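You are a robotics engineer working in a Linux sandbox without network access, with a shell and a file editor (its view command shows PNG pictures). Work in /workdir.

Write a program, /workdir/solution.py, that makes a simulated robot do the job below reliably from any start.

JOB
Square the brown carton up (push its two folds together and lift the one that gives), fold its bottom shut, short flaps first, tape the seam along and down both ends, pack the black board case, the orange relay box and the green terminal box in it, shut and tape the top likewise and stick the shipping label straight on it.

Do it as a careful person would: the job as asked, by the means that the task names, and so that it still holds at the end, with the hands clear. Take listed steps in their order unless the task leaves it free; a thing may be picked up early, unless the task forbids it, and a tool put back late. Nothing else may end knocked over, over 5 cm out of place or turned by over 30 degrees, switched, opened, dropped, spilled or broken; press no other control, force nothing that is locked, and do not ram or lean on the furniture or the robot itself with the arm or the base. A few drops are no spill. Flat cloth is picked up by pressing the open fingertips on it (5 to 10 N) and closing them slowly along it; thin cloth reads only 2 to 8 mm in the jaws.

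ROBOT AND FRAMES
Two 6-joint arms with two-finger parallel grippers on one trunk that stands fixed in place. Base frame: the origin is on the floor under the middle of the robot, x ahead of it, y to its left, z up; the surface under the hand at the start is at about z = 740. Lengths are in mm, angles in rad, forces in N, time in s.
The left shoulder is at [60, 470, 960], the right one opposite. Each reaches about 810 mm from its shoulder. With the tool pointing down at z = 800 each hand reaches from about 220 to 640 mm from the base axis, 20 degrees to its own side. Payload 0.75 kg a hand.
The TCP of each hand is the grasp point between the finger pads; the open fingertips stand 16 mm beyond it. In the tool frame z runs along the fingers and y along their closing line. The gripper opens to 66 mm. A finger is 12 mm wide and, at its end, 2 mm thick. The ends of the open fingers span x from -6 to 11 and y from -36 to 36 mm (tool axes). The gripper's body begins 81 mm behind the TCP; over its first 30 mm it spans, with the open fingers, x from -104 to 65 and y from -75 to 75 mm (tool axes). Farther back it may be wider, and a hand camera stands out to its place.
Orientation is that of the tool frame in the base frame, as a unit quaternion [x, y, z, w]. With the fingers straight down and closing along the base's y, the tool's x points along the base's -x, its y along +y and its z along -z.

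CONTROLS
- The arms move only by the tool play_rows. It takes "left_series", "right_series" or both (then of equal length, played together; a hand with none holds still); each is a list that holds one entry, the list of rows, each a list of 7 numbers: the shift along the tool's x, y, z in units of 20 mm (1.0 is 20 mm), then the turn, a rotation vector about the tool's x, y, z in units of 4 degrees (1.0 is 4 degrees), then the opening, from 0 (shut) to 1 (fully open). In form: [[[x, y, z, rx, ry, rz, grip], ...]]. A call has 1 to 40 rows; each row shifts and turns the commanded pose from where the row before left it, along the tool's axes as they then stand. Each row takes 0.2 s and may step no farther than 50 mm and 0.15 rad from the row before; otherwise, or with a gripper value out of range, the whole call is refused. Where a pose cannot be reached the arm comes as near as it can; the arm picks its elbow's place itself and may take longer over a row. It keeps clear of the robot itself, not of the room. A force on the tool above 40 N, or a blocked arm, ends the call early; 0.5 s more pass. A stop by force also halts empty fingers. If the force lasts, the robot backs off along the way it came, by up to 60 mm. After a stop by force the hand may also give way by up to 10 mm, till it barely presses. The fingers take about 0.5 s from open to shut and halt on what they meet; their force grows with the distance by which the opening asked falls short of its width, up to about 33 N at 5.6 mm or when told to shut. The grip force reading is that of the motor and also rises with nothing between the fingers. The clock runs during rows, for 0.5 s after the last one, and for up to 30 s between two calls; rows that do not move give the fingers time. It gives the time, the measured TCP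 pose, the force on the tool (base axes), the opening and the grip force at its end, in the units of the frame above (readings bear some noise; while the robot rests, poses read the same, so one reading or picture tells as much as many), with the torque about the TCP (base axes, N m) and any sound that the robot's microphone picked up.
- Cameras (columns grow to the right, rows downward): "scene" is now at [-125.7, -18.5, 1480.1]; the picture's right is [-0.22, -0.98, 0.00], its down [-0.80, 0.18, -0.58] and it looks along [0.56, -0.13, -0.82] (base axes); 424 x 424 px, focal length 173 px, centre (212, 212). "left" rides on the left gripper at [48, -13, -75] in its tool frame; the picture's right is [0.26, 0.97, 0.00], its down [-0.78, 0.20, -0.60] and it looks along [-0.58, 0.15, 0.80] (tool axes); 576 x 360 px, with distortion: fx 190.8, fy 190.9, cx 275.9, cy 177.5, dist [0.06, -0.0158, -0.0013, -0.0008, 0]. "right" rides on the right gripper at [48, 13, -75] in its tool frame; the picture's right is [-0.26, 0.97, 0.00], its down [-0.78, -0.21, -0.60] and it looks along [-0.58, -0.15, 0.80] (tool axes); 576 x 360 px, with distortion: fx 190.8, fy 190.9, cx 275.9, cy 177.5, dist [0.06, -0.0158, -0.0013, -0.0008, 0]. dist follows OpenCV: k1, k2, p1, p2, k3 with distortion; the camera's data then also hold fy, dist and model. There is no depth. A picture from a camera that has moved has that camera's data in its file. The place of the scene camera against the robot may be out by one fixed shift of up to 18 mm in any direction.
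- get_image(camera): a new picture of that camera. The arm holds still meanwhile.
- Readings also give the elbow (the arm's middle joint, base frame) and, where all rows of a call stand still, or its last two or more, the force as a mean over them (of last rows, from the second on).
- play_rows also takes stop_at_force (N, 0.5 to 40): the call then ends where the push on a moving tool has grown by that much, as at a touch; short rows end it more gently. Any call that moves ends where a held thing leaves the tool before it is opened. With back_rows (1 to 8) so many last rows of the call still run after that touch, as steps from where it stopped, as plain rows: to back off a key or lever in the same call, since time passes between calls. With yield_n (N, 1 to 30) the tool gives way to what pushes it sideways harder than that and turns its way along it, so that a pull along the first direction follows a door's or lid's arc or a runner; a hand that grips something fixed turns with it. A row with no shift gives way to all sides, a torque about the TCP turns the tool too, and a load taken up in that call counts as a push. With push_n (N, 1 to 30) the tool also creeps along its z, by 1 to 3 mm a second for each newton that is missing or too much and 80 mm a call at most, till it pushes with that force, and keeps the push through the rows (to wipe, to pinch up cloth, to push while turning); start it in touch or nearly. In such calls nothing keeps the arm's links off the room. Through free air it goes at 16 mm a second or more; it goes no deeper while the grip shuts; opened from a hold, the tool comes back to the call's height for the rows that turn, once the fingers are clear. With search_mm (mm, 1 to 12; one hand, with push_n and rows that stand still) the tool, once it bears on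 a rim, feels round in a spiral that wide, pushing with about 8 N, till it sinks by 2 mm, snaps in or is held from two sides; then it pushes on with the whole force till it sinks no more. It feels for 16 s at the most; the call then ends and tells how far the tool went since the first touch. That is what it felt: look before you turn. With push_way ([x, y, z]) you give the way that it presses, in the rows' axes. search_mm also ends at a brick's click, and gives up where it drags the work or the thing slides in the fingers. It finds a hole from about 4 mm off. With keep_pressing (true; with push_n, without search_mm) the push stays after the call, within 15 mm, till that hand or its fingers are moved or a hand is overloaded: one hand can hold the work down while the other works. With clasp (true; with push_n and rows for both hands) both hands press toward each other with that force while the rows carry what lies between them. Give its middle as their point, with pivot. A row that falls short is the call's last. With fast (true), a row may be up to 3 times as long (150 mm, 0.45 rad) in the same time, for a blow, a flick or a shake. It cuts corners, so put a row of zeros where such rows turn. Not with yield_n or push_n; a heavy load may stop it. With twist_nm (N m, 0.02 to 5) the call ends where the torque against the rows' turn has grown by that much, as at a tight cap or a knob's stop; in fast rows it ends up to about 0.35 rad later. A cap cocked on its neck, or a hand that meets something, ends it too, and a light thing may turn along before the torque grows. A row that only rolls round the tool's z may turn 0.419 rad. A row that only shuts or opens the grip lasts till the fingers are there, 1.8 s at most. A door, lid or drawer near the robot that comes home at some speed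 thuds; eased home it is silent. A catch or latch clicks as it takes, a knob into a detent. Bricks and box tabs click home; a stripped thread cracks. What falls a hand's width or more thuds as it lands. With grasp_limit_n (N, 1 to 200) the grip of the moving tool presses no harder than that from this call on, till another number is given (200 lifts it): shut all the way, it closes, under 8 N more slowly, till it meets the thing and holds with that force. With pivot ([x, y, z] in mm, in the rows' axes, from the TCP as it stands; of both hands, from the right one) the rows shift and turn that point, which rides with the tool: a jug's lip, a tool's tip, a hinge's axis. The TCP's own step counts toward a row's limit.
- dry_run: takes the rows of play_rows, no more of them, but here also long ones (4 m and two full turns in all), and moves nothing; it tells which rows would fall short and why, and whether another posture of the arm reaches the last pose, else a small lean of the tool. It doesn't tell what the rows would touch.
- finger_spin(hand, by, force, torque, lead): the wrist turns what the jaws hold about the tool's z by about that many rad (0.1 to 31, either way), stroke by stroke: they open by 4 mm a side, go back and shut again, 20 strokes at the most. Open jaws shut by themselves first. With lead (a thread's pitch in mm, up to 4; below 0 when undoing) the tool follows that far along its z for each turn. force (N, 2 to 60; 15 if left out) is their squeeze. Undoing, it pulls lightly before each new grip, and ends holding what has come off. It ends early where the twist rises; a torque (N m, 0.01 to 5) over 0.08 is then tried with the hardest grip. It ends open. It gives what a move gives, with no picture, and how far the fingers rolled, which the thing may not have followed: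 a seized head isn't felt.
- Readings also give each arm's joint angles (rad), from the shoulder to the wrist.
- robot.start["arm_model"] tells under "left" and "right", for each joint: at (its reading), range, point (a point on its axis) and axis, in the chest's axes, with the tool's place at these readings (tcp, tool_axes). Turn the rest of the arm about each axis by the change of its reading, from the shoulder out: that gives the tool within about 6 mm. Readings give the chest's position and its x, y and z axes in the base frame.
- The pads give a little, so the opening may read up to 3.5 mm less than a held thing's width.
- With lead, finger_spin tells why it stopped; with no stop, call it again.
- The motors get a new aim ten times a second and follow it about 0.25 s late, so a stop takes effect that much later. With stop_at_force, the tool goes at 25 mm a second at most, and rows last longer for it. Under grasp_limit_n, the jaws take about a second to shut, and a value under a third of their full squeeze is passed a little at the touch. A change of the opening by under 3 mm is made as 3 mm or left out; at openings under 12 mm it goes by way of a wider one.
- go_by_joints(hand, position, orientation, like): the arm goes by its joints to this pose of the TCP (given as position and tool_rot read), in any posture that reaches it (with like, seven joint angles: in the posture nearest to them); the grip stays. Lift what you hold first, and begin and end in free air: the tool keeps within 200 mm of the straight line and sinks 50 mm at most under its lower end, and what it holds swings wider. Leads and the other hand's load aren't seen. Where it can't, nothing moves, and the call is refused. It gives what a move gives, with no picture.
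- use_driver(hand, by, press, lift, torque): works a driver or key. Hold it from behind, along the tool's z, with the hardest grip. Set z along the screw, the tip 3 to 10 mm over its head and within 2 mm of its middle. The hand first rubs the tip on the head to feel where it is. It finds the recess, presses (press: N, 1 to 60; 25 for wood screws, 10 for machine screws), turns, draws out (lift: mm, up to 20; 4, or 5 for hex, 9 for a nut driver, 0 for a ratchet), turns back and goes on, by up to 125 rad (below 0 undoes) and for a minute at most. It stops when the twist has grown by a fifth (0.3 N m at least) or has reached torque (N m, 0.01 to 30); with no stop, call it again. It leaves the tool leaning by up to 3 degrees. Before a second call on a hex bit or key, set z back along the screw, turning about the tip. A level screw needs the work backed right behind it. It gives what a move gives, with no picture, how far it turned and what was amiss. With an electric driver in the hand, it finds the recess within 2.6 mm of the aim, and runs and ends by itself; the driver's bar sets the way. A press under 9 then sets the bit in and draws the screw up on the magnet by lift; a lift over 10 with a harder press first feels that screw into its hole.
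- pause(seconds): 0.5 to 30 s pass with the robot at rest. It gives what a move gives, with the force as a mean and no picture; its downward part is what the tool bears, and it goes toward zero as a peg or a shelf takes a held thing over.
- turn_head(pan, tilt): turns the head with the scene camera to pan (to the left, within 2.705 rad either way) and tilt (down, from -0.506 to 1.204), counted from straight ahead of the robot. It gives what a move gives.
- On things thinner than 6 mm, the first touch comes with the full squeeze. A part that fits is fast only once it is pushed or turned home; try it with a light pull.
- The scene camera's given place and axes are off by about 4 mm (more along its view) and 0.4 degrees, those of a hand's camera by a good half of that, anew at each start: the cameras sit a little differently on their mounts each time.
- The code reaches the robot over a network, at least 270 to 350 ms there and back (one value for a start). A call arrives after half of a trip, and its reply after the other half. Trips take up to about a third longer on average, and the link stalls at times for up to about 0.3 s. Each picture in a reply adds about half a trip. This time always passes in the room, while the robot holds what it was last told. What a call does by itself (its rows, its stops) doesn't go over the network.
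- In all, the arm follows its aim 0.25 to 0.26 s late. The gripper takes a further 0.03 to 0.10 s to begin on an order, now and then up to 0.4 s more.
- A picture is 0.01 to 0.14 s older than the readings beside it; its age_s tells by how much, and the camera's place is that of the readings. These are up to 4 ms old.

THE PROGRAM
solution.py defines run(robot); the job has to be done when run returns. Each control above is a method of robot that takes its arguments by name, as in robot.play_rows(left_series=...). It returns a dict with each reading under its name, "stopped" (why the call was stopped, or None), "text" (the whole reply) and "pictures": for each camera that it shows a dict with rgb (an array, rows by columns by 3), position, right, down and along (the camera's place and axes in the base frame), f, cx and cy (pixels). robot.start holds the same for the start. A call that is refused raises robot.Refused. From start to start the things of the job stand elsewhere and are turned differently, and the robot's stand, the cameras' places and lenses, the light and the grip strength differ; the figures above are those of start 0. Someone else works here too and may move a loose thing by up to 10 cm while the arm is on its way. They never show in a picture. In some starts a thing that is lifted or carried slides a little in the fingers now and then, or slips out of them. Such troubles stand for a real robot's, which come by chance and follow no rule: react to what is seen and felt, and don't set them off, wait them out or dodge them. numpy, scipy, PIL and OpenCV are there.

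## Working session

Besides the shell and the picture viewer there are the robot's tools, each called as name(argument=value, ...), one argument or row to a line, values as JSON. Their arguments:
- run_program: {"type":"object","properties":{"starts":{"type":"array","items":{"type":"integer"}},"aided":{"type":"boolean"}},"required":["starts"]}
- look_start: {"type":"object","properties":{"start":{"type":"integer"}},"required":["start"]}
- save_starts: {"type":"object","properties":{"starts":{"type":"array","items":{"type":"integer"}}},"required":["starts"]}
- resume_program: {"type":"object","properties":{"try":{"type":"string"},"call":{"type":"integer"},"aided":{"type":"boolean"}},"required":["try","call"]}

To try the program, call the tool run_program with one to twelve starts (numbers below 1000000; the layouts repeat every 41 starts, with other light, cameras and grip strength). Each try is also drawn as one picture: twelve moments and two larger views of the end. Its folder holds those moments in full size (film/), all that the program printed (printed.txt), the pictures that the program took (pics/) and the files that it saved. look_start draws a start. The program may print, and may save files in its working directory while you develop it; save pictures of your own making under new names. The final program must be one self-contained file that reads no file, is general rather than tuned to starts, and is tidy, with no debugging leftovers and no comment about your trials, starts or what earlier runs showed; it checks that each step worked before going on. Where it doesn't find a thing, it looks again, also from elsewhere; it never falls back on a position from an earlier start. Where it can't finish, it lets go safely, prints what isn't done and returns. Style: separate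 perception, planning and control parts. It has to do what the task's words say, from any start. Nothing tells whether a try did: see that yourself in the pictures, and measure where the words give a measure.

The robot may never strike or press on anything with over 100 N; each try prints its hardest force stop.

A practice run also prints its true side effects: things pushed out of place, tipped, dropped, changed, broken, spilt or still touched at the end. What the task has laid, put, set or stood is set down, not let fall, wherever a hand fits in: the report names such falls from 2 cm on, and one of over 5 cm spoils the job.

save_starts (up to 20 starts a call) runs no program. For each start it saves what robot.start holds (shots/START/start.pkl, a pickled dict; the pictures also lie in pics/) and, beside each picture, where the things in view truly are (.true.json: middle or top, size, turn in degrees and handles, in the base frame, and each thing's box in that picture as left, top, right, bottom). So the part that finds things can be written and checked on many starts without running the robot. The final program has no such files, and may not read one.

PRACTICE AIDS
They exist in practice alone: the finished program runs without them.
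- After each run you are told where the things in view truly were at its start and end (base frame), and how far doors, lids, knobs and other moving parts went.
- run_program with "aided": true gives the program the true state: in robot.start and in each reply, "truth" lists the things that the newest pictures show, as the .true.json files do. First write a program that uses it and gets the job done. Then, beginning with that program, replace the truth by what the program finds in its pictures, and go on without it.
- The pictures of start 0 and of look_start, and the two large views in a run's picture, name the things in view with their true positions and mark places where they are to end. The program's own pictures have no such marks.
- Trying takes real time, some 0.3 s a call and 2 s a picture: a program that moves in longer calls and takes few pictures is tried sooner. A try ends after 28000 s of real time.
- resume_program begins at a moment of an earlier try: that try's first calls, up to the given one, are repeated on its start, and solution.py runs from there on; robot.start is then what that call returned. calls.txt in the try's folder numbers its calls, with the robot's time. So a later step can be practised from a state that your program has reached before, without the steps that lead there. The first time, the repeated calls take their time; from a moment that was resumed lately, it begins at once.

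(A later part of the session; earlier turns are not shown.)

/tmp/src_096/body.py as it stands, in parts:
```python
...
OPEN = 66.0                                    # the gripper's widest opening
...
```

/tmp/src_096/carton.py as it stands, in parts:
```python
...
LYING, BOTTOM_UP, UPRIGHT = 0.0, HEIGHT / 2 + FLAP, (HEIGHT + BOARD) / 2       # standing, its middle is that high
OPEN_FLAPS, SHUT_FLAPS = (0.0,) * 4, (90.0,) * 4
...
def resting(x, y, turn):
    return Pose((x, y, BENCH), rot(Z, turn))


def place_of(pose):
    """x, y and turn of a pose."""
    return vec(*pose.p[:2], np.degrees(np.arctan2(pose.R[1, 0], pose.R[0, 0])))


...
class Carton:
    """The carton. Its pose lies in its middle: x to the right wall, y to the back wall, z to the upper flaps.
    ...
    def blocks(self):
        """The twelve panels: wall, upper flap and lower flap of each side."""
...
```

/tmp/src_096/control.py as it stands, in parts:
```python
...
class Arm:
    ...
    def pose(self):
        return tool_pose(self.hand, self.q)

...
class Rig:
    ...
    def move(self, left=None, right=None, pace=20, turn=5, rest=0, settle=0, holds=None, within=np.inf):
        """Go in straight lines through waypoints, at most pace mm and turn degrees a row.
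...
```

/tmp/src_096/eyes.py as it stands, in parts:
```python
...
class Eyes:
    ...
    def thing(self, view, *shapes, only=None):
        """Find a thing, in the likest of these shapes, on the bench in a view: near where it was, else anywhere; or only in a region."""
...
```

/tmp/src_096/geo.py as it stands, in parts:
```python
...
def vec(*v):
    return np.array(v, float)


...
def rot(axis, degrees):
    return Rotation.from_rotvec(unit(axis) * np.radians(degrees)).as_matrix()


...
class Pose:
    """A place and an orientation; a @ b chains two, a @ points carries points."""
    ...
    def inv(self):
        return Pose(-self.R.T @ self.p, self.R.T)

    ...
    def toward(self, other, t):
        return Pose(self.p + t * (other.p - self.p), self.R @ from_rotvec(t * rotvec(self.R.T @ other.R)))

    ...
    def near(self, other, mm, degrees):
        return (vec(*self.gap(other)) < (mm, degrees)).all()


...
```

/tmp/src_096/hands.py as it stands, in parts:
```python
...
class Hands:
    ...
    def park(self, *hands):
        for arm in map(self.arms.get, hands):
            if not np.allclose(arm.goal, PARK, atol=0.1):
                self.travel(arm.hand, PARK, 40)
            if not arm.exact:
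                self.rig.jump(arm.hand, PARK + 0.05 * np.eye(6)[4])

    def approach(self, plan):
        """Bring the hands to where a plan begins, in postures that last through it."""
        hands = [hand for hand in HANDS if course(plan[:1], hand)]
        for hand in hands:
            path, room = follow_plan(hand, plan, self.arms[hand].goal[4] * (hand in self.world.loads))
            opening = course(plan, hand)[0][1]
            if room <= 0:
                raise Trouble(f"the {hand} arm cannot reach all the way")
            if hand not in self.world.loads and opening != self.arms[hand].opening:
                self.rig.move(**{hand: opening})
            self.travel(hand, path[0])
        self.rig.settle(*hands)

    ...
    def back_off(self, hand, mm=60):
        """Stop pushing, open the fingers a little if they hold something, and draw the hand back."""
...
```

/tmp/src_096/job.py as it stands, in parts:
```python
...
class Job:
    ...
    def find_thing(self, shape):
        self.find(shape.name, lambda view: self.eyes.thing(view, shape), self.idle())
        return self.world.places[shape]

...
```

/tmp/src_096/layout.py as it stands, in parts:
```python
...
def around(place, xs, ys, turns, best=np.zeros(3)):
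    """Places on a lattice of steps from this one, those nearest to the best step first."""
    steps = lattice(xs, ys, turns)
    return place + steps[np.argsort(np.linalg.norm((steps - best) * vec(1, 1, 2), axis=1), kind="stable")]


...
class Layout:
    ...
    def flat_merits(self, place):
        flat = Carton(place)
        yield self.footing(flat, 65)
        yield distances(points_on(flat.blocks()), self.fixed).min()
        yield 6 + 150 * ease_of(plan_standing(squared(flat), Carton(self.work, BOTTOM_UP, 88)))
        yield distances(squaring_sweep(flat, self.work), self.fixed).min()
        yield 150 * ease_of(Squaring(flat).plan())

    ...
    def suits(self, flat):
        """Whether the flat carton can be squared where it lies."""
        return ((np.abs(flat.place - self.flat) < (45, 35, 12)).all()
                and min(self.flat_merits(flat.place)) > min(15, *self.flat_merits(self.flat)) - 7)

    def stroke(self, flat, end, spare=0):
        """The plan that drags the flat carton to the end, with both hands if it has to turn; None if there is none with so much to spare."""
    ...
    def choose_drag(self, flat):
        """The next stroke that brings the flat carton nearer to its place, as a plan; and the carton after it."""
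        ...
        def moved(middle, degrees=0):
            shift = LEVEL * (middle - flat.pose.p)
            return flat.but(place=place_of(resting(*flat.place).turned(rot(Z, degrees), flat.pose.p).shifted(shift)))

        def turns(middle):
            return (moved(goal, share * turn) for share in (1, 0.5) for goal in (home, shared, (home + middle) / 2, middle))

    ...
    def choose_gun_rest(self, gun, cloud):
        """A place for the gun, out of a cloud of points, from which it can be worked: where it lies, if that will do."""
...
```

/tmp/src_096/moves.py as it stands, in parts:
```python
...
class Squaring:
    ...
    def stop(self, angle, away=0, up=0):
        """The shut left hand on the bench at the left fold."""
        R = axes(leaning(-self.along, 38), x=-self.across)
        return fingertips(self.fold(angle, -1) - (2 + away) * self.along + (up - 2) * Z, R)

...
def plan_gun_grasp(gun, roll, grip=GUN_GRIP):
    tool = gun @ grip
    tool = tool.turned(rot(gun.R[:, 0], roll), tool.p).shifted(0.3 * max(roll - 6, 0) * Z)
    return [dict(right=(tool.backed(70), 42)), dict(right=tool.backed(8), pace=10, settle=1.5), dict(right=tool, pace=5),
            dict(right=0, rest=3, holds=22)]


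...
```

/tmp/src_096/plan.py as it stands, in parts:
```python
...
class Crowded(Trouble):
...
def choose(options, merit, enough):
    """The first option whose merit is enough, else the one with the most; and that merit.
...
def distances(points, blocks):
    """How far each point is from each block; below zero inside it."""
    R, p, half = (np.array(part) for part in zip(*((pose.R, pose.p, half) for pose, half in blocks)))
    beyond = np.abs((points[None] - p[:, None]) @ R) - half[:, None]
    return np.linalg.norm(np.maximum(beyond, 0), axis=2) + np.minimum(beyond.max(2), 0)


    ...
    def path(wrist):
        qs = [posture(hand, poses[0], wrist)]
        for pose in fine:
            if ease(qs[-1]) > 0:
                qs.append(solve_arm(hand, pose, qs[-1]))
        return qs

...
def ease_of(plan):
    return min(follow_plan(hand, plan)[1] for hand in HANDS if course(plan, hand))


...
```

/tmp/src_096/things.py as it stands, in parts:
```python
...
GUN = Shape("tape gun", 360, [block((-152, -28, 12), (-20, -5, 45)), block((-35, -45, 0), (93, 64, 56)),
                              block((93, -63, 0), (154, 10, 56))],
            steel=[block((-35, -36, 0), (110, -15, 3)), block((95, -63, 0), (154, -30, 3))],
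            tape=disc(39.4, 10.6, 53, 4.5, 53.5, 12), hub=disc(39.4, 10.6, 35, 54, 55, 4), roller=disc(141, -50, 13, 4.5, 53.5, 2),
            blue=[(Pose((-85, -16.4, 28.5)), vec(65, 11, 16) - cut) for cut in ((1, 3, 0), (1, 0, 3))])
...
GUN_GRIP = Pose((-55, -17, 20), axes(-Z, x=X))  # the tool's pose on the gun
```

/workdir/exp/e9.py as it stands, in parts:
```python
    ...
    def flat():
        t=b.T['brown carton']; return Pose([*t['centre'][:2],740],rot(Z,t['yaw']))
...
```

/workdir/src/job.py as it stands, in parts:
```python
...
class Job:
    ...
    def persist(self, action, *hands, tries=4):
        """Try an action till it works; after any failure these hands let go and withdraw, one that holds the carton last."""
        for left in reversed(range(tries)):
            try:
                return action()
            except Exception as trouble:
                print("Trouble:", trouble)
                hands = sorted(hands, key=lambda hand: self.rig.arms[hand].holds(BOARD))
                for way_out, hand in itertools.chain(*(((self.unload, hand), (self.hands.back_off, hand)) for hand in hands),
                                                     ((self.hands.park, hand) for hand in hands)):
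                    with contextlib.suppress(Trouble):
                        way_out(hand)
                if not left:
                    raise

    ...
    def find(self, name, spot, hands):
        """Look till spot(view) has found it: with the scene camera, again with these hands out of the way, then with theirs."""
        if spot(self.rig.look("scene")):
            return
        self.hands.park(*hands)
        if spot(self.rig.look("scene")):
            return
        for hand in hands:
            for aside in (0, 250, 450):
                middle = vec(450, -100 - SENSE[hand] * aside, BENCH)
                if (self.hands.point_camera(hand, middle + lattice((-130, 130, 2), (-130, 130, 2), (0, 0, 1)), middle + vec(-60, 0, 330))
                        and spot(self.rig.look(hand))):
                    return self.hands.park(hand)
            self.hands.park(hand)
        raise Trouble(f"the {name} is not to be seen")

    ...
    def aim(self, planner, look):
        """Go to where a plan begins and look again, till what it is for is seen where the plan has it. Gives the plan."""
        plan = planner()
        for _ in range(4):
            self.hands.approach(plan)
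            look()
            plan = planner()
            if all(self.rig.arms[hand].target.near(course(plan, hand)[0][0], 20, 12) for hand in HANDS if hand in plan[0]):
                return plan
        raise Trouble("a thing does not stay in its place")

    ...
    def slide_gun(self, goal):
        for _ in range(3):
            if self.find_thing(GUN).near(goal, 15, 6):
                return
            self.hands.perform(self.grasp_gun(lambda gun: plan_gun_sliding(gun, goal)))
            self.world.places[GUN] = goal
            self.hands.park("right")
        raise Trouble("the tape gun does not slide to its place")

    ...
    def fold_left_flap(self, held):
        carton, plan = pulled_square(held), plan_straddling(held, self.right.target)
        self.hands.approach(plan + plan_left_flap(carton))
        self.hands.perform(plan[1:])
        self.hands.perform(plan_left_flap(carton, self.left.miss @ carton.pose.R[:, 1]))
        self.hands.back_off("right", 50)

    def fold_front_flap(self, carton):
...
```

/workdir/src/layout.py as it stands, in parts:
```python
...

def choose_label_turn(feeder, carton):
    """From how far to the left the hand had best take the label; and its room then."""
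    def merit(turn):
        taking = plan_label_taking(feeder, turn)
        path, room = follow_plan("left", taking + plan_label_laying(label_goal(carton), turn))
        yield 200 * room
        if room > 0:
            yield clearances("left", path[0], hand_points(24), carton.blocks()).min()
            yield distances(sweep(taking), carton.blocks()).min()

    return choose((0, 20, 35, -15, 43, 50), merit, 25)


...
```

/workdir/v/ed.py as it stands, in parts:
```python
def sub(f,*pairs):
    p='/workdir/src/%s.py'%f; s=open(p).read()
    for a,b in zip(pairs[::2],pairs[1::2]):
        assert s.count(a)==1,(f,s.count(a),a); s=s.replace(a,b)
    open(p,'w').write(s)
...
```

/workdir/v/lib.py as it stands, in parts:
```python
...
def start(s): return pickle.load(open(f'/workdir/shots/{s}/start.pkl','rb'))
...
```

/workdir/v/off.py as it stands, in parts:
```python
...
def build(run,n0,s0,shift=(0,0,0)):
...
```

```bash
cd /workdir && grep -n "gun\|GUN" src/moves.py src/things.py src/body.py | head -60; sed -n '/^def plan_gun_grasp/,/^def tape_strokes/p' src/moves.py; sed -n '/^def plan_dragging/,/^class Squaring/p' src/moves.py; sed -n '/def lay_gun_down/,/def drag/p' src/job.py; cat src/control.py; sed -n '/^def choose/,/^def /p;/^def ease_of/,/^def /p;/^def follow_plan/,/^def /p;/^def follow(/,/^def /p' src/*.py
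```

```text
src/moves.py:5:GUN_WEIGHT = 5.5 * Z
src/moves.py:7:BESIDE_GUN, BESIDE_LABEL = ((-62, 56), -40, 60, 26), ((-94, 42), 0, 45, 19)     # how the left hand steadies the carton
src/moves.py:273:def gun_raised(gun, roll, pitch=0, yaw=0):
src/moves.py:274:    """The gun rolled up on the edge of its side plate, then raised and swung about its nose."""
src/moves.py:275:    return gun.turned(rot(Z, yaw) @ rot(gun.R[:, 1], pitch) @ rot(gun.R[:, 0], roll), gun @ vec(141, -62, 0))
src/moves.py:278:def plan_gun_grasp(gun, roll, grip=GUN_GRIP):
src/moves.py:279:    tool = gun @ grip
src/moves.py:280:    tool = tool.turned(rot(gun.R[:, 0], roll), tool.p).shifted(0.3 * max(roll - 6, 0) * Z)
src/moves.py:285:def plan_gun_sliding(gun, goal):
src/moves.py:286:    grasp = plan_gun_grasp(gun, 0, GUN_GRIP @ Pose(R=rot(Z, 180)))
src/moves.py:287:    end = goal @ gun.inv() @ grasp[2]["right"]
src/moves.py:292:def gun_over(roller, way, pitch):
src/moves.py:293:    """The gun on edge with its roller at that point, going that way; its nose points back (0), down (90) or ahead (180)."""
src/moves.py:302:    The gun gives in the fingers: lead makes up for that along the seam, and swerve steers the roller toward the back."""
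src/moves.py:304:    tool = gun_over(carton.top @ vec(-s, swerve, z), way, pitch) @ grip
src/moves.py:305:    return tool.turned(rot(np.cross(Z, way), -lead), tool.p), GUN_WEIGHT + push[0] * way + push[1] * Z
src/moves.py:308:def plan_gun_lifting(gun, carton):
src/moves.py:309:    """The gun would pivot in the fingers by its weight; so its nose stays on the bench till it stands on edge and hangs steeply."""
src/moves.py:310:    raising = [gun_raised(gun, *angles) @ GUN_GRIP for angles in ((20,), (45,), (60,), (68, 12, -20), (78, 28, -40))]
src/moves.py:311:    carrying = [roller_at(carton, GUN_GRIP, *point) for point in ((-220, 10, 100), (-150, 60, 95))]
src/moves.py:313:            dict(right=[(raising[-1].shifted(40 * Z), GUN_WEIGHT)] + carrying, holds=22)]
src/moves.py:316:def plan_gun_laying(gun, carton, roll):
src/moves.py:317:    """The way back from above the carton, to lay the gun down at its place."""
src/moves.py:318:    raising, carrying = (stage["right"][::-1] for stage in plan_gun_lifting(gun, carton))
src/moves.py:319:    tool = gun @ GUN_GRIP
src/moves.py:320:    tool = tool.turned(rot(gun.R[:, 0], roll), tool.p).shifted(0.7 * roll * Z)
src/moves.py:334:    The fingers can hold the gun only on its way down an end. So one strip goes from the top down the right end,
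src/things.py:64:GUN = Shape("tape gun", 360, [block((-152, -28, 12), (-20, -5, 45)), block((-35, -45, 0), (93, 64, 56)),
src/things.py:69:ROLLER = vec(141, -50, 29)                     # the middle of the gun's roller
src/things.py:70:GUN_GRIP = Pose((-55, -17, 20), axes(-Z, x=X))  # the tool's pose on the gun
def plan_gun_grasp(gun, roll, grip=GUN_GRIP):
    tool = gun @ grip
    tool = tool.turned(rot(gun.R[:, 0], roll), tool.p).shifted(0.3 * max(roll - 6, 0) * Z)
    return [dict(right=(tool.backed(70), 42)), dict(right=tool.backed(8), pace=10, settle=1.5), dict(right=tool, pace=5),
            dict(right=0, rest=3, holds=22)]


def plan_gun_sliding(gun, goal):
    grasp = plan_gun_grasp(gun, 0, GUN_GRIP @ Pose(R=rot(Z, 180)))
    end = goal @ gun.inv() @ grasp[2]["right"]
    return grasp + [dict(right=(end, 2 * Z), pace=8, turn=2, holds=22), dict(right=(42, NO_PUSH), rest=2),
                    dict(right=end.backed(70), pace=12)]


def gun_over(roller, way, pitch):
    """The gun on edge with its roller at that point, going that way; its nose points back (0), down (90) or ahead (180)."""
    nose = leaning(way, 90 - pitch)
    R = np.column_stack([nose, np.cross(np.cross(Z, way), nose), np.cross(Z, way)])
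    return Pose(roller - R @ ROLLER, R)


def roller_at(carton, grip, s, z, pitch, push=(0, 0), lead=0, swerve=0):
    """The waypoint for the roller s along the seam, leftward, and z above it.

    The gun gives in the fingers: lead makes up for that along the seam, and swerve steers the roller toward the back."""
    way = rot(Z, swerve * (90 - pitch) / 70) @ -carton.pose.R[:, 0]
    tool = gun_over(carton.top @ vec(-s, swerve, z), way, pitch) @ grip
    return tool.turned(rot(np.cross(Z, way), -lead), tool.p), GUN_WEIGHT + push[0] * way + push[1] * Z


def plan_gun_lifting(gun, carton):
    """The gun would pivot in the fingers by its weight; so its nose stays on the bench till it stands on edge and hangs steeply."""
    raising = [gun_raised(gun, *angles) @ GUN_GRIP for angles in ((20,), (45,), (60,), (68, 12, -20), (78, 28, -40))]
    carrying = [roller_at(carton, GUN_GRIP, *point) for point in ((-220, 10, 100), (-150, 60, 95))]
    return [dict(right=[(tool, 3 * Z) for tool in raising], turn=4),
            dict(right=[(raising[-1].shifted(40 * Z), GUN_WEIGHT)] + carrying, holds=22)]


def plan_gun_laying(gun, carton, roll):
    """The way back from above the carton, to lay the gun down at its place."""
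    raising, carrying = (stage["right"][::-1] for stage in plan_gun_lifting(gun, carton))
    tool = gun @ GUN_GRIP
    tool = tool.turned(rot(gun.R[:, 0], roll), tool.p).shifted(0.7 * roll * Z)
    return [dict(right=carrying, holds=22), dict(right=raising[0], pace=5), dict(right=raising[1:] + [(tool, NO_PUSH)], turn=4),
            dict(right=42, rest=2), dict(right=tool.backed(70), pace=12)]


def plan_rolling(carton, grip, legs, rise=0.0, swerve=0.0, down=22):
    """Take the roller through some lists of points, raised by so much, while the left hand holds the carton down and against it."""
    ways = [[roller_at(carton, grip, s, z + rise, *rest, swerve=swerve) for s, z, *rest in leg] for leg in legs]
    return [dict(right=way, left=against(way, down), pace=6, turn=3, holds=22) for way in ways]


def tape_strokes():
def plan_dragging(hand, spot, start, end):
    """A hand presses on a spot of the flat carton and draws it along."""
    first, last = (resting(*place) @ spot for place in (start, end))
    home = LEVEL * (SHOULDER[hand] - (first + last) / 2)
    R = axes(leaning(unit(home), np.interp(np.linalg.norm(home), (420, 620), (15, 42))), x=SENSE[hand] * np.cross(home, Z))
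    way = [fingertips(resting(*place) @ spot, R, -Z) for place in np.linspace(start, end, 5)]
    return [{hand: (way[0].shifted(70 * Z), 0)}, {hand: [way[0].shifted(14 * Z), way[0], -8 * Z], "pace": 8},
            {hand: way[1:], "pace": 10}, {hand: [NO_PUSH, way[-1].shifted(70 * Z)], "pace": 12}]


def together(plans):
    return [functools.reduce(dict.__or__, stages) for stages in zip(*plans)]


def squared(carton):
    """What squaring makes of a lying carton."""
    return carton.but(place=place_of(resting(*carton.place) @ Pose(np.interp(carton.angle, (15, 75), (40, 0)) * X)), angle=88)


class Squaring:
    def lay_gun_down(self):
        self.hands.perform(plan_gun_laying(self.gun_rest, self.world.carton, self.gun_roll))
        del self.world.loads["right"]
        self.world.places[GUN] = self.gun_rest

    def put_gun_back(self):
        self.slide_gun(self.gun_home)

    # ---- the carton
    def drag(self):
# ---------------------------------------------------------------- control: the soft arms
SAG = np.radians(vec(0, 0.15, 0.125, 0.42, 0.1, 0))         # rad a joint gives per N m of the arm's weight
DRAG = np.radians(vec(0.09, 0.15, 0.35, 0.18, 0.2, 0.22))   # rad a joint trails its aim, by friction
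LOAD_DRAG = np.radians(vec(0, 0.088, 0, 0, 0, 0))           # and that much more per N m
GIVE = np.radians(vec(0.75, 0.22, 0.14, 0.55, 0.3, 0))      # rad a joint gives per N m of a push


class Arm:
    """One arm: where it truly is, and what must be commanded to bring it to a true pose."""

    def __init__(self, hand, reading):
        self.hand = hand
        self.zero = np.zeros(6)        # the true joint angles less the read ones
        self.trim = np.zeros(6)        # the learnt rest of the tracking error
        self.read(reading)
        self.opening = min(OPEN, self.gap)
        self.stand()

    def read(self, reading):
        self.q_read = np.delete(np.array(reading[self.hand + "_joint angles"], float), 2)
        self.gap = reading[self.hand + "_finger_gap"]

    def stand(self):
        """Take the place where the arm stands for its goal; what the robot aims at is then only roughly known."""
        self.goal, self.push = self.q, NO_PUSH
        self.heading = np.zeros(6)     # the way each joint last went
        self.aim, self.exact = tool_pose(self.hand, self.q_read), False

    def calibrate(self, zero):
        self.goal, self.zero = self.goal + zero - self.zero, zero

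    @property
    def q(self):
        return self.q_read + self.zero

    @property
    def pose(self):
        return tool_pose(self.hand, self.q)

    @property
    def target(self):
        return tool_pose(self.hand, self.goal)

    @property
    def miss(self):
        return self.pose.p - self.target.p

    def holds(self, width):
        return max(width / 3, width - 5) < self.gap < width + 5

    def command(self, q, push):
        """Take q as the next goal, pushing with that force there, and give the pose to command for it."""
        self.heading = np.clip(self.heading + (q - self.goal) / np.radians(0.15), -1, 1)
        self.goal, self.push = q, push
        torques = weight_torques(self.hand, q)
        lead = (DRAG + LOAD_DRAG * np.abs(torques)) * self.heading - SAG * torques - self.trim
        lead += GIVE * joint_torques(self.hand, q, [(5, self.target @ (12 * Z), push)])
        return tool_pose(self.hand, q - self.zero + lead)

    def learn(self):
        """Take the present miss into the trim, so that the next command makes it good."""
        miss = self.q - self.goal
        large = np.abs(miss) > np.radians(0.07)
        self.trim = np.clip(self.trim + miss * large, -0.06, 0.06)
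        self.heading = np.where(large, -np.sign(miss), self.heading)


class Rig:
    """Both arms and the cameras."""

    def __init__(self, robot):
        self.robot = robot
        self.arms = {hand: Arm(hand, robot.start) for hand in HANDS}
        self.mounts = dict.fromkeys(HANDS + ("scene",), Pose())     # a camera's true pose in the frame given for it
        self.gains = dict.fromkeys(self.mounts, np.ones(3))         # what undoes a camera's colour cast
        self.heard = ""

    def call(self, name, **arguments):
        try:
            reply = getattr(self.robot, name)(**arguments)
        except self.robot.Refused as refusal:
            raise Trouble(f"{name} was refused: {refusal}") from None
        self.heard += str(reply.get("heard", ""))
        if "left_position" in reply:
            for arm in self.arms.values():
                arm.read(reply)
        if reply.get("stopped") or "short by" in reply["text"]:
            for hand, arm in self.arms.items():
                if hand + "_series" in arguments or arguments.get("hand") == hand:
                    arm.stand()
            raise Trouble(f"a move ended early: {reply.get('stopped') or 'it was out of reach'}")
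        return reply

    def look(self, camera):
        picture = self.call("get_image", camera=camera)["pictures"][camera]
        return View(picture, self.mounts[camera], self.arms.get(camera), self.gains[camera])

    def play(self, paths, rest=0):
        """Run equally long lists of (joint angles, opening, push), easing into the end, and rest for some rows."""
        aims = [[(self.arms[hand].command(q, push), opening) for q, opening, push in path] for hand, path in paths.items()]
        arms, steps, rows = [self.arms[hand] for hand in paths], list(zip(*aims)), {hand: [] for hand in paths}
        for step in steps:
            size = np.max([vec(*arm.aim.gap(pose)) / (48, 8.2) for arm, (pose, _) in zip(arms, step)])
            shares = [1 / left for left in range(int(size) + 1, 0, -1)]
            if step is steps[-1]:
                shares[-1:] = [0.55, 0.67] * int(size > 0.03) + [1] * (1 + rest)
            for arm, (pose, opening) in zip(arms, step):
                for share in shares:
                    via = arm.aim.toward(pose, share)
                    shift = arm.aim.inv() @ via
                    rows[arm.hand].append(np.r_[shift.p / 20, np.degrees(rotvec(shift.R)) / 4, opening / OPEN].round(9).tolist())
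                    arm.aim, arm.opening = via, opening
        for first in range(0, len(rows[arms[0].hand]), 40):
            self.call("play_rows", **{hand + "_series": [series[first:first + 40]] for hand, series in rows.items()})

    def move(self, left=None, right=None, pace=20, turn=5, rest=0, settle=0, holds=None, within=np.inf):
        """Go in straight lines through waypoints, at most pace mm and turn degrees a row.

        A waypoint is a pose, an opening, a force to push with, or a tuple of these. Then the hands may settle;
        they have to end within so many mm of their goals; and holds is the width of what the right hand, or else
        the left one, has to have in its fingers."""
        ways, paths = {}, {}
        for arm, way in zip(self.arms.values(), (left, right)):
            if way is not None:
                now = (arm.target, arm.opening, arm.push)
                ways[arm.hand], paths[arm.hand] = [now] + waypoints(way, *now), [(arm.goal,)]
        for i in range(max(map(len, ways.values())) - 1):
            legs = {hand: (way[min(i, len(way) - 1)], way[min(i + 1, len(way) - 1)]) for hand, way in ways.items()}
            count = 1 + int(np.max([vec(*a[0].gap(b[0]), np.linalg.norm(b[2] - a[2])) / (pace, turn, 3)
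                                    for a, b in legs.values()]) - 1e-3)
            for hand, ((start, _, before), (end, opening, push)) in legs.items():
                for share in np.arange(1, count + 1) / count:
                    q = solve_arm(hand, start.toward(end, share), paths[hand][-1][0])
                    if joint_room(q) < 0:
                        raise Trouble(f"the {hand} arm cannot reach {end.p.round()}")
                    paths[hand].append((q, opening, before + share * (push - before)))
        self.play({hand: path[1:] for hand, path in paths.items()}, rest)
        if settle:
            self.settle(*ways, height=settle)
        for arm in map(self.arms.get, ways):
            if arm.pose.gap(arm.target)[0] > within:
                raise Trouble(f"the {arm.hand} hand is held up")
        holder = self.arms[list(ways)[-1]]
        if holds and not holder.holds(holds):
            raise Trouble(f"the {holder.hand} fingers read {holder.gap:.0f} mm instead of {holds:.0f} mm")

    def settle(self, *hands, height=1.5):
        """Make good what the soft joints fall short of the goal; only in free air."""
        for _ in range(3):
            off = [arm for arm in map(self.arms.get, hands)
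                   if (vec(*arm.pose.gap(arm.target), abs(arm.miss[2])) > (1.5, 0.75, height)).any()]
            for arm in off:
                arm.learn()
            if off:
                self.play({arm.hand: [(arm.goal, arm.opening, arm.push)] for arm in off})
< truncated lines 270-313 >
...ambda grip: grasp_merit("right", pose @ grip, blocks), 15)


class Layout:
    """Where the carton is squared, worked on and packed on this bench, where the gun rests, and the room that all this takes."""

    def __init__(self, world):
        self.world = world
        self.fixed = placed(world.places[FEEDER], FEEDER.hull) + [world.map.leaflet]
        self.caution = 0.0                         # how much wider a berth to give things, as a hand has met one
        narrow = np.clip(ROOM_FOR_BOXES + FLAT_SPOT[1] - world.map.left, 0, 60)
        self.work, _ = choose(around(WORK_SPOT, (-40, 40, 9), (-30, 20, 6), (-6, 6, 3), -narrow / 3 * Y), self.work_merits, 15)
        self.flat, _ = choose(around(FLAT_SPOT, (-45, 45, 7), (-80, 20, 6), (-8, 8, 5), -narrow * Y), self.flat_merits, 15)
        self.pack, _ = choose(around(PACK_SPOT, (-20, 50, 8), (0, 0, 1), (0, 0, 1)), self.pack_merits, 15)
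        upright = Carton(self.work, UPRIGHT, 90)
        self.taken = low(squaring_sweep(Carton(self.flat), self.work), turning_sweep(Carton(self.work, BOTTOM_UP, 90, SHUT_FLAPS)),
                         shifting_sweep(upright, self.work, self.pack))

    def beside(self, *things):
        """The blocks of all other things."""
        return [(pose, half + self.caution) for pose, half in self.world.blocks(*things) + self.fixed]

    def footing(self, carton, overhang):
        """15 for a carton that overhangs the bench by that much, and more for less."""
        base = points_on(carton.blocks())
        return 15 + overhang + self.world.map.free(base[base[:, 2] < BENCH + 10]).min()

    def work_merits(self, place):
        bottom_up, shut = Carton(place, BOTTOM_UP, 90, SHUT_FLAPS), Carton(place, UPRIGHT, 90, SHUT_FLAPS)
        yield self.footing(shut, 35)
        yield from (14 + 200 * ease_of(plan_folding(carton)) for carton in (bottom_up, shut))
        for carton in (bottom_up, shut):
            yield from (5 + 50 * ease_of(plan) for plan in (plan_back_flap(carton), plan_steadying(carton, *BESIDE_GUN)))
        yield from map(np.add, self.turning_merits(bottom_up), (0, 14, -8))
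        yield distances(low(sweep(plan_taping(shut), GUN_POINTS)), self.fixed).min()

    def turning_merits(self, carton):
        plan = plan_turning(carton, turned_over(carton))
        yield 200 * ease_of(plan)
        yield distances(sweep(plan), FURNITURE[1:]).min() - 4
        yield distances(turning_sweep(carton), self.fixed).min() + 8

    def label_merits(self, carton):
        yield choose_label_turn(self.world.places[FEEDER], carton)[1]
        yield 200 * ease_of(plan_steadying(carton, *BESIDE_LABEL) + plan_label_pressing(label_goal(carton)))

    def flat_merits(self, place):
        flat = Carton(place)
        yield self.footing(flat, 65)
        yield distances(points_on(flat.blocks()), self.fixed).min()
        yield 6 + 150 * ease_of(plan_standing(squared(flat), Carton(self.work, BOTTOM_UP, 88)))
        yield distances(squaring_sweep(flat, self.work), self.fixed).min()
        yield 150 * ease_of(Squaring(flat).plan())

    def pack_merits(self, place):
        carton = Carton(place, UPRIGHT, 90)
        yield self.footing(carton, 25)
        yield distances(shifting_sweep(carton, self.work, place), self.fixed).min()

    def suits(self, flat):
        """Whether the flat carton can be squared where it lies."""
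        return ((np.abs(flat.place - self.flat) < (45, 35, 12)).all()
                and min(self.flat_merits(flat.place)) > min(15, *self.flat_merits(self.flat)) - 7)

    def stroke(self, flat, end, spare=0):
        """The plan that drags the flat carton to the end, with both hands if it has to turn; None if there is none with so much to spare."""
        boxes, turned = self.world.blocks(Carton, GUN), flat.pose.gap(end.pose)[1] > 1

        def holds(hand):
            for spot in lattice((-90, 240, 7), (-95, 95, 5), (7, 7, 1)):
                plan = plan_dragging(hand, spot, flat.place, end.place)
                ends = np.array([resting(*carton.place) @ spot for carton in (flat, end)])
                path, room = follow_plan(hand, plan)
                if room > 0.06 + spare / 300 and min(q[2] for q in path) > 0.8 and self.world.map.free(ends).min() > 15 + spare:
                    cloud = sweep(plan)
                    if distances(cloud, self.fixed).min() > 8 + spare:
                        yield plan, ends, 150 * (distances(cloud, boxes).min() < 12) + 600 * max(0, 0.15 - room, 1 - path[0][2])

        def merit(group):
            ends, cost = np.array([ends for _, ends, _ in group]), sum(cost for *_, cost in group)
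            apart = (ends[0] - ends[-1])[:, 1].min()
            return apart - np.linalg.norm(ends[:, 0].mean(0) - flat.pose.p) - cost if apart > 110 or not turned else -np.inf

        before, meanwhile = (distances(shifting_sweep(flat, flat.place, c.place), self.fixed).min() for c in (flat, end))
        if meanwhile > min(before - 2, spare) and (turned or flat.pose.gap(end.pose)[0] > 8):
            options = [list(holds(hand)) for hand in HANDS]
            group, _ = choose(itertools.product(*options) if turned else zip(sum(options, [])), merit, np.inf)
            return group and together([plan for plan, *_ in group])

    def choose_drag(self, flat):
        """The next stroke that brings the flat carton nearer to its place, as a plan; and the carton after it."""
        home, turn = Carton(self.flat).pose.p, np.clip(wrap(self.flat[2] - flat.place[2]), -45, 45)
        shared = home + (-100 - self.flat[1]) * Y          # both hands reach it there

        def moved(middle, degrees=0):
            shift = LEVEL * (middle - flat.pose.p)
            return flat.but(place=place_of(resting(*flat.place).turned(rot(Z, degrees), flat.pose.p).shifted(shift)))

        def turns(middle):
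            return (moved(goal, share * turn) for share in (1, 0.5) for goal in (home, shared, (home + middle) / 2, middle))

        ends = [moved(home), moved((home + flat.pose.p) / 2)]
        if not self.suits(ends[0]):
            stops = [moved(middle) for middle in around(shared, (-60, 20, 5), (-180, 0, 7), (0, 0, 1))]
            ends = itertools.chain(turns(flat.pose.p), (stop for spare in (7, 0) for stop in stops if self.stroke(flat, stop)
                                                        and any(self.stroke(stop, end, spare) for end in turns(stop.pose.p))))
        for end in itertools.chain(ends, [moved(flat.pose.p + (home - flat.pose.p) * X)]):
            if plan := self.stroke(flat, end):
                return plan, end
        raise Trouble("no hand can drag the flat carton")

    def choose_gun_rest(self, gun, cloud):
        """A place for the gun, out of a cloud of points, from which it can be worked: where it lies, if that will do."""
        carton, others = Carton(self.work, BOTTOM_UP, 90, SHUT_FLAPS), self.beside(GUN)

        def merit(pose):
            hull = placed(pose, GUN.hull)
            room = min(distances(cloud, hull).min() + (3 if pose is gun else -3), self.world.map.free(points_on(hull)).min() + 15)
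            if room < 0 or pose is gun:
                return min(room, 200 * choose_gun_roll(pose, carton)[1])
            way = np.vstack([step @ points_on(GUN.hull) for step in between(gun, pose, 30, 10)])
            return min(room, 200 * choose_gun_roll(pose, carton)[1], distances(way, others).min() + 15)

        places = around(GUN_SPOT, (-40, 60, 6), (-60, 80, 8), (-10, 10, 3))
        return choose([gun] + [resting(*place) for place in places], merit, 15)[0]

    def choose_place(self, carton, merits):
        """A place for the shut carton that has these merits, and to which it can be carried: where it is, if that will do."""
        def merit(place):
            goal, moved = carton.but(place=place), place is not carton.place
            yield from (term + 5 * (not moved) for term in merits(goal))
            if moved:
                plan = plan_carrying(carton, goal)
                yield from (self.footing(goal, 35), 200 * ease_of(plan))
                yield distances(low(sweep(plan), shifting_sweep(carton, carton.place, place)), self.beside(Carton)).min()

        return choose([carton.place, *around(self.work, (-20, 60, 5), (-100, 40, 8), (0, 21, 4))], merit, 15)[0]

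    def choose_nudge(self, box):
        """A stroke that drags a box, which leans or which no hand can take, to where one can; and the box's pose after it."""
        pose, blocks = self.world.places[box], self.beside(box)
        start, hull = place_of(pose), points_on(box.hull)

        def merit(option):
            hand, end, spot = option
            way = np.vstack([resting(*place) @ hull for place in np.linspace(start, end, 8)])
            yield 8 + 4 * (distances(way, blocks).min() - min(distances(pose @ hull, blocks).min(), 10))
            yield 18 + self.world.map.free(resting(*end) @ hull).min()
            if box.leans:
                yield distances(resting(*end) @ hull, blocks).min() - 20
            plan = plan_dragging(hand, spot, start, end)
            path, room = follow_plan(hand, plan)
            yield min(100 * room, np.degrees(path[0][2]) - 35) if room > 0 else -1
            yield min(distances(sweep(plan), blocks).min(), clearances(hand, path[0], PALM_POINTS, blocks).min())
            yield pick_merit(BOXES[box.name][0] if box.leans else box, resting(*end), blocks)

        options = itertools.product(around(start, (-160, 60, 12), (-140, 140, 15), (0, 0, 1)), HANDS,
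                                    [box.crown + share * box.size[0] * X for share in (0, -0.25, 0.25)])
        (hand, end, spot), most = choose(((hand, end, spot) for end, hand, spot in options), merit, 7.5)
        if most <= 0:
            raise Trouble(f"no hand can take the {box.name}")
        return plan_dragging(hand, spot, start, end), resting(*end)

    def choose_move(self, box, places, wanted):
        """A hand, a grip and a goal for moving a box to the first free one of the places that is wanted; None if there is none."""
        pose, blocks = self.world.places[box], self.beside(box)
        picks = sorted(good_picks("left", box, pose, blocks) + good_picks("right", box, pose, blocks), key=lambda pick: -pick[0])
        later = self.beside(box, Carton) + Carton(self.pack, UPRIGHT, 90).blocks()

        def leaves_room(goal):
            """Whether the box at the goal, and those next to it, can be taken again."""
            hull = placed(goal, box.hull)
            return pick_merit(box, goal, later) > 3 and all(
                pick_merit(other, at, self.world.blocks(box, other) + hull) > 0 for other, at in self.world.places.items()
                if isinstance(other, Box) and other is not box and room_for(other, at, points_on(hull)) < 45)

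        def options():
            for place in places:
                goal = resting(*place)
                points = goal @ points_on(box.hull)
                if (self.world.map.free(points).min() > -12 and distances(points, blocks).min() > 12
                        and headroom(box, goal, blocks) > 12 and wanted(goal) and leaves_room(goal)):
                    yield from ((merit, hand, grip, goal @ Pose(R=rot(Z, turn))) for merit, hand, grip in picks for turn in (0, 180))

        best, merit = choose(options(), lambda o: min(o[0], grasp_merit(o[1], o[3] @ o[2], blocks)), min(12, picks[0][0]))
        return best[1:] if merit > 0 else None

    def choose_handing(self, box):
        """A move that takes a box to where the right hand can take it for packing, and the left one can reach."""
        blocks, places = self.beside(box), around(SHARED_SPOT, (-30, 90, 9), (-60, 60, 9), (-40, 40, 5))
        return (self.choose_move(box, places, lambda goal: choose_packing_grip(box, goal, blocks)[1] > 10)
                or self.choose_move(box, places, lambda goal: choose_packing_grip(box, goal, blocks)[1] > 5))

    def choose_parking(self, box, cloud):
        """A move that takes a box out of a cloud of points, for good if it can; or else to where the left hand can take it on."""
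        pose, whole = self.world.places[box], np.vstack([cloud, self.taken])
        places = lattice((280, 620, 18), (-470, 370, 43), (0, 150, 6))
        places = places[np.argsort(np.linalg.norm(places[:, :2] - pose.p[:2], axis=1), kind="stable")]
        return (self.choose_move(box, places, lambda goal: room_for(box, goal, whole) > 18)
                or self.choose_move(box, places, lambda goal: room_for(box, goal, cloud) > 18)
                or (None if good_picks("left", box, pose, self.world.blocks(box)) else self.choose_handing(box)))
# ---------------------------------------------------------------- planning: the moves of each step
# A plan is a list of stages, each the arguments of one Rig.move. A first stage is reached through free air.
NO_PUSH = np.zeros(3)
LEVEL = vec(1, 1, 0)
GUN_WEIGHT = 5.5 * Z
SPLAYED = -33                                  # the angle at which the front flap stays once it has been bent out
BESIDE_GUN, BESIDE_LABEL = ((-62, 56), -40, 60, 26), ((-94, 42), 0, 45, 19)     # how the left hand steadies the carton
SLOTS = dict(zip(BOXES, ((-66, -22), (66, 22), (0, 0))))     # where along the carton a box goes, and the hand's lean there


def leaning(toward, degrees):
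def choose(options, merit, enough):
    """The first option whose merit is enough, else the one with the most; and that merit.

    The merit may yield several terms, of which the least counts."""
    best, most = None, -np.inf
    for option in options:
        terms, least = merit(option), np.inf
        for term in terms if isinstance(terms, types.GeneratorType) else [terms]:
            least = min(least, term)
            if least <= most:
                break
        else:
            best, most = option, least
        if most >= enough:
            break
    return best, most


def distances(points, blocks):
def follow(hand, poses, bent=0):
    """Joint angles along a list of poses, and their least ease.

    The wrist is bent as the sign of bent says if that is possible, else the usual way if that will do."""
    fine = [pose for a, b in zip(poses, poses[1:]) for pose in between(a, b, 40, 8)]

    def path(wrist):
        qs = [posture(hand, poses[0], wrist)]
        for pose in fine:
            if ease(qs[-1]) > 0:
                qs.append(solve_arm(hand, pose, qs[-1]))
        return qs

    usual, other = ((qs, min(map(ease, qs))) for qs in map(path, WRISTS))
    kept = usual if bent > 0 else other
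    if bent and kept[1] > 0.05:
        return kept
    return other if usual[1] < min(0.15, other[1] - 0.02) else usual


def hub(q):
def follow_plan(hand, plan, bent=0):
    return follow(hand, [pose for pose, _ in course(plan, hand)], bent)


def ease_of(plan):
def ease_of(plan):
    return min(follow_plan(hand, plan)[1] for hand in HANDS if course(plan, hand))


def sweep(plan, load=np.zeros((0, 3))):
```

```bash
cd /workdir && cat > /tmp/e1.py <<'EOF'
import sys; sys.path.insert(0,'v')
from ed import *
sub('job','''        self.hands.back_off("right", 50)
''','''        self.hands.back_off("right", 66)
''',
'''                                                     ((self.hands.park, hand) for hand in hands)):''',
'''                                                     *(((self.hands.come_clear, hand), (self.hands.park, hand)) for hand in hands)):''',
'''            return
        self.hands.park(*hands)
        if spot''','''            return
        for hand in hands:
            self.hands.come_clear(hand)
        self.hands.park(*hands)
        if spot''',
'''        for _ in range(3):
            if self.find_thing(GUN).near(goal, 15, 6):''','''        for _ in range(4):
            if self.find_thing(GUN).near(goal, 15, 6):''',
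'lambda gun: plan_gun_sliding(gun, goal)','lambda gun: choose_gun_sliding(gun, goal)')
open('src/hands.py','a').write('''
    def come_clear(self, hand):
        """Open a hand that may be astride a flap, and draw it well back."""
        arm, carton = self.arms[hand], self.world.carton
        if carton and arm.opening > 0 and hand not in self.world.loads and distances(arm.pose.p[None], carton.blocks()).min() < 70:
            self.rig.move(**{hand: OPEN})
            self.back_off(hand, 80)
''')
sub('moves','0.3 * max(roll - 6, 0) * Z','0.3 * max(abs(roll) - 6, 0) * Z',
'''def plan_gun_sliding(gun, goal):
    grasp = plan_gun_grasp(gun, 0, GUN_GRIP @ Pose(R=rot(Z, 180)))''','''def plan_gun_sliding(gun, goal, turn, roll, lean):
    grasp = plan_gun_grasp(gun, roll, GUN_GRIP @ Pose(R=rot(Y, lean) @ rot(Z, turn)))''')
sub('layout','''def choose_label_turn(''','''def choose_gun_sliding(gun, goal):
    """The plan that slides the gun to the goal, with the hand as upright as may be; or part of the way, if the arm does not last."""
    return choose((plan_gun_sliding(gun, gun.toward(goal, share), turn, roll, lean) for share in (1, 0.5, 0.25)
                   for roll in (0, 12, -12, 22, -22) for lean in (0, 18, -18) for turn in (180, 0)), ease_of, 0.01)[0]


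def choose_label_turn(''',
'''        ends = [moved(home), moved((home + flat.pose.p) / 2)]
        if not self.suits(ends[0]):
            stops = [moved(middle) for middle in around(shared, (-60, 20, 5), (-180, 0, 7), (0, 0, 1))]
            ends = itertools.chain(turns(flat.pose.p), (stop for spare in (7, 0) for stop in stops if self.stroke(flat, stop)
                                                        and any(self.stroke(stop, end, spare) for end in turns(stop.pose.p))))
        for end in itertools.chain(ends, [moved(flat.pose.p + (home - flat.pose.p) * X)]):
            if plan := self.stroke(flat, end):
                return plan, end
''','''        shifts = [moved(home), moved((home + flat.pose.p) / 2)] if self.suits(moved(home)) else []
        stops = [moved(middle) for middle in around(shared, (-60, 20, 5), (-180, 0, 7), (0, 0, 1))]
        detours = (stop for spare in (7, 0) for stop in stops
                   if self.stroke(flat, stop) and any(self.stroke(stop, end, spare) for end in turns(stop.pose.p)))
        for end in itertools.chain(shifts, turns(flat.pose.p), detours, [moved(flat.pose.p + (home - flat.pose.p) * X)]):
            if plan := self.stroke(flat, end):
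                return plan, end
        self.leeway = min(self.leeway + 3, 13)
''',
'*self.flat_merits(self.flat)) - 7)','*self.flat_merits(self.flat)) - self.leeway)',
'''        narrow = np.clip(''','''        self.leeway = 7                            # how much less merit will do for the flat carton's place
        narrow = np.clip(''')
EOF
python3 /tmp/e1.py && ./mk >/dev/null 2>&1; cat mk | head -20; head -20 v/lib.py; sed -n '/def carton(/,/def thing(/p' src/eyes.py; grep -n "home\|Trouble" runs/096_start518/printed.txt | head -5; grep -i "carton" runs/096_start518/printed.txt | tail -3 | cut -c1-300
```

```text
#!/usr/bin/env python3
"""mk [RUN STEP [CALL]] [stop=N] [exp=file] | mk final"""
import sys,os,subprocess,time
os.chdir('/workdir'); a=[x for x in sys.argv[1:] if '=' not in x]; k=dict(x.split('=') for x in sys.argv[1:] if '=' in x)
text='\n\n'.join(open('src/%s.py'%f).read() for f in open('src/ORDER').read().split())
if a!=['final']:
    text+='\n\n'+open('src/dev.py').read()+(open(k['exp']).read() if 'exp' in k else ''); args=''
    if a:
        g={}; exec(compile(text,'x','exec'),g); d=os.path.basename(g['run_dir'](a[0]))
        n=[r[1] for r in g['records'](d) if r[0]=='step' and r[2]==int(a[1])][-1]
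        args=',%r,%s,%s'%(d,a[1],a[2] if len(a)>2 else n); print('resume',d,'call',a[2] if len(a)>2 else n)
    text+='\ndef run(robot): dev_run(robot%s,stop=%s)\n'%(args,k.get('stop'))
open('solution.py','w').write(text); compile(text,'solution.py','exec'); print(time.strftime('%T'),len(text.split('\n')),'lines')
import sys; sys.path.insert(0,'/workdir/v')
from truth import truth
import pickle,glob,time,types
for _f in open('/workdir/src/ORDER').read().split()+['dev']: exec(compile(open('/workdir/src/%s.py'%_f).read(),_f,'exec'))
def save(im,n='/workdir/v/a.png'): cv2.imwrite(n,im[:,:,::-1])
def start(s): return pickle.load(open(f'/workdir/shots/{s}/start.pkl','rb'))
def overlay(v,painted,k=1.5,reach=4,spacing=6.):
    k=k*(3 if v.camera=='scene' else 1); im=cv2.resize(v.rgb.clip(0,255).astype(np.uint8),None,fx=k,fy=k,interpolation=cv2.INTER_CUBIC); px=lambda u:tuple(int(round(x)) for x in (u+.5)*k-.5)
    pts=[]
    for paint in painted:
        o=Outline(painted,paint,v.pose.p,v.hidden,spacing)
        if not len(o.points): continue
        pts.append(o.points)
        for u in v.project(o.points[(o.points-v.pose.p)@v.pose.R[:,2]>10]): cv2.circle(im,px(u),1,(255,0,0),-1)
        if len(PAINTS[paint])>1:
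            uv,_,f,_=find_edges(v,v.pose,o,reach)
            for u in uv[f]: cv2.circle(im,px(u),1,(0,255,0),-1)
    if v.camera=='scene':
        k0=k/3; W,H=int(576*k0),int(360*k0); c=px(v.project(np.vstack(pts).mean(0))) if pts else (W,H); x=int(np.clip(c[0]-W//2,0,im.shape[1]-W)); y=int(np.clip(c[1]-H//2,0,im.shape[0]-H)); im=im[y:y+H,x:x+W]
    return np.ascontiguousarray(im)
    def carton(self, view, guesses, give=5.0):
        """Find the carton in a view, near one of the states that it may be in; the first is the likeliest."""
        view = self.seeing(view, Carton)

        def fits():
            first, *others = (fit_carton([view], guess, give) for guess in guesses)
            yield max([first] + [fit for fit in others if fit[1] > first[1] + 0.04], key=lambda fit: fit[1])
            for guess in guesses:
                start, _ = search_carton(view, guess, guess.place[:2], NEARBY, guess.place[2] + np.arange(-48, 49, 8))
                yield fit_carton([view], start, give)

        (carton, _), agree = choose(fits(), lambda fit: fit[1], 0.72)
        if agree > 0.58:
            self.world.carton = carton
        return agree > 0.58

    def thing(self, view, *shapes, only=None):
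1:Trouble: no hand can drag the flat carton
2:Trouble: no hand can drag the flat carton
3:Trouble: no hand can drag the flat carton
4:Trouble: no hand can drag the flat carton
5:Trouble: no hand can drag the flat carton
Trouble: no hand can drag the flat carton
Trouble: no hand can drag the flat carton
Not done: square the carton up; stand it bottom up; fold its bottom shut; tape its bottom; turn it over; open it wide; pack the black board case; pack the orange relay box; pack the green terminal box; fold its top shut; tape its top; put the tape gun back; stick the label on; clear the hands
```

```bash
cd /workdir && cat > v/off2.py <<'EOF'
import sys; sys.path.insert(0,'/workdir/v')
from off import *
s0=sorted(glob.glob('shots/*/start.pkl'))[0].split('/')[1]
if sys.argv[1]=='gun':
    for g,goal in (((621,-508,97),(420,-600,10)),((600,-330,90),(420,-600,10)),((453,-443,9),(460,-600,0)),((460,-600,0),(456,-523,4)),((560,-640,-60),(460,-600,0)),((500,-560,170),(460,-600,0))):
        t=time.time(); gun,G=resting(*g),resting(*goal)
        out=[]
        for _ in range(3):
            p=choose_gun_sliding(gun,G); a,b=p[2]['right'],p[4]['right'][0]; gun2=b@a.inv()@gun
            out.append((np.round(place_of(gun2)).tolist(),round(ease_of(p),2),np.round((gun.inv()@a).R[:,2],2).tolist(),round((gun.inv()@a).R[0,0]))); gun=gun2
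            if gun.near(G,15,6): break
        print(g,out,round(time.time()-t,1),flush=True)
else:
    job,look=build('096_start518',66,s0); L=job.layout; rng=np.random.default_rng(int(sys.argv[2]))
    for i in range(14):
        flat=Carton(vec(402,-131,-68.5)+rng.uniform(-1,1,3)*(6,6,1.5)); job.world.carton=flat
        if L.suits(flat): print('suits',flat.place.round(1),np.round(min(L.flat_merits(flat.place)),1)); continue
        try: e=L.choose_drag(flat)[1]; print('NOT',flat.place.round(1),'->',e.place.round(1),L.suits(e),flush=True)
        except Trouble as t: print('NOT',flat.place.round(1),t,flush=True); L.leeway=7
EOF
(timeout 25 python3 v/off2.py gun > /tmp/og.txt 2>&1 & timeout 25 python3 v/off2.py flat 1 > /tmp/of.txt 2>&1; wait); cat /tmp/og.txt; tail -n +8 /tmp/of.txt
```

```text
(621, -508, 97) [([420.0, -600.0, 10.0], np.float64(0.06), [0.0, 0.0, -1.0], -1)] 0.0
(600, -330, 90) [([420.0, -600.0, 10.0], np.float64(0.22), [0.0, 0.0, -1.0], -1)] 0.0
(453, -443, 9) [([460.0, -600.0, -0.0], np.float64(0.48), [0.0, 0.0, -1.0], -1)] 0.0
(460, -600, 0) [([456.0, -523.0, 4.0], np.float64(0.5), [0.0, 0.0, -1.0], -1)] 0.0
(560, -640, -60) [([460.0, -600.0, -0.0], np.float64(0.51), [0.0, 0.0, -1.0], -1)] 0.0
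(500, -560, 170) [([460.0, -600.0, 0.0], np.float64(0.32), [0.0, 0.0, -1.0], 1)] 0.0
suits [ 402.1 -125.6  -69.6] 10.5
suits [ 407.4 -133.3  -68.7] 9.7
suits [ 405.9 -132.1  -68.4] 8.3
NOT [ 396.3 -128.   -68.4] -> [ 405. -130.  -72.] True
suits [ 400.  -127.5  -69.1] 8.6
suits [ 401.4 -135.4  -68.8] 8.3
NOT [ 398.4 -133.9  -67.7] -> [ 405. -130.  -72.] True
NOT [ 399.4 -131.2  -67.1] -> [ 405. -130.  -72.] True
suits [ 407.5 -128.3  -68.4] 8.7
NOT [ 399.3 -135.1  -67.1] -> [ 405. -130.  -72.] True
NOT [ 402.2 -135.6  -68.1] -> [ 405. -130.  -72.] True
NOT [ 405.3 -129.6  -67.2] -> [ 405. -130.  -72.] True
NOT [ 396.5 -130.7  -68.6] -> [ 405. -130.  -72.] True
NOT [ 396.7 -129.3  -67.4] -> [ 405. -130.  -72.] True
```

```bash
cd /workdir && (python3 v/ver.py 096 495 505 507 511 >/dev/null 2>&1; cp v/a.png v/a1.png; python3 v/ver.py 096 512 523 528 530 >/dev/null 2>&1; cp v/a.png v/a2.png)
```

```text
(no output)
```

```bash
cd /workdir && cut -c1-200 runs/096_start520/printed.txt | uniq -c | head; ls runs/096_start520/ runs/096_start520/pics | tail -22 | tr '\n' ' '; tail -5 runs/096_start520/calls.txt | cut -c1-160; cat > v/off3.py <<'EOF'
import sys; sys.path.insert(0,'/workdir/v')
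from off import *
s0=sorted(glob.glob('shots/*/start.pkl'))[0].split('/')[1]
job,look=build('096_start520',68,s0)
ns=sorted(int(os.path.basename(f)[:3]) for f in glob.glob('runs/096_start520/pics/*_scene.png'))[-3:]
job.world.carton=Carton(job.layout.work,BOTTOM_UP,90,SHUT_FLAPS)
for n in ns:
    print(n,job.eyes.thing(look(n),GUN),np.round(place_of(job.world.places[GUN])))
g=place_of(job.world.places[GUN])
for d in ((0,0,0),(8,0,0),(15,-8,0),(25,-10,5),(0,0,-8),(40,-20,0)):
    gun=resting(*(g+d)); job.world.places[GUN]=gun; goal=job.layout.choose_gun_rest(gun,job.layout.taken)
    p=choose_gun_sliding(gun,goal); a=p[2]['right']
    print(d,np.round(place_of(goal)),round(ease_of(plan_gun_sliding(gun,goal,180,0,0)),3),round(ease_of(p),3),np.round((gun.inv()@a).R[:,2],2),flush=True)
EOF
timeout 30 python3 v/off3.py 2>&1 | tail -n +8
```

```text
      1 Trouble: a move ended early: stopped in row 26 (right hand): the held thing left the tool; the commanded pose is now the measured one
     20 Trouble: the right arm cannot reach all the way
      1 Not done: tape its bottom; turn it over; open it wide; pack the black board case; pack the orange relay box; pack the green terminal box; fold its top shut; tape its top; put the tape gun back; stick 
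438_scene.json 438_scene.png 439_scene.json 439_scene.png 446_scene.json 446_scene.png 449_scene.json 449_scene.png 453_scene.json 453_scene.png 454_scene.json 454_scene.png 455_scene.json 455_scene.png 458_scene.json 458_scene.png 459_scene.json 459_scene.png 462_scene.json 462_scene.png 463_scene.json 463_scene.png 430 1155.7 s play_rows
431 1158.4 s play_rows
432 1162.2 s play_rows
433 1164.1 s play_rows
434 1169.2 s play_rows
459 True [ 621. -508.   97.]
462 True [ 621. -508.   97.]
463 True [ 621. -508.   97.]
(0, 0, 0) [ 420. -600.   10.] 0.062 0.062 [ 0.  0. -1.]
(8, 0, 0) [ 420. -600.   10.] -0.009 0.087 [-0.3  0.  -0.9]
```

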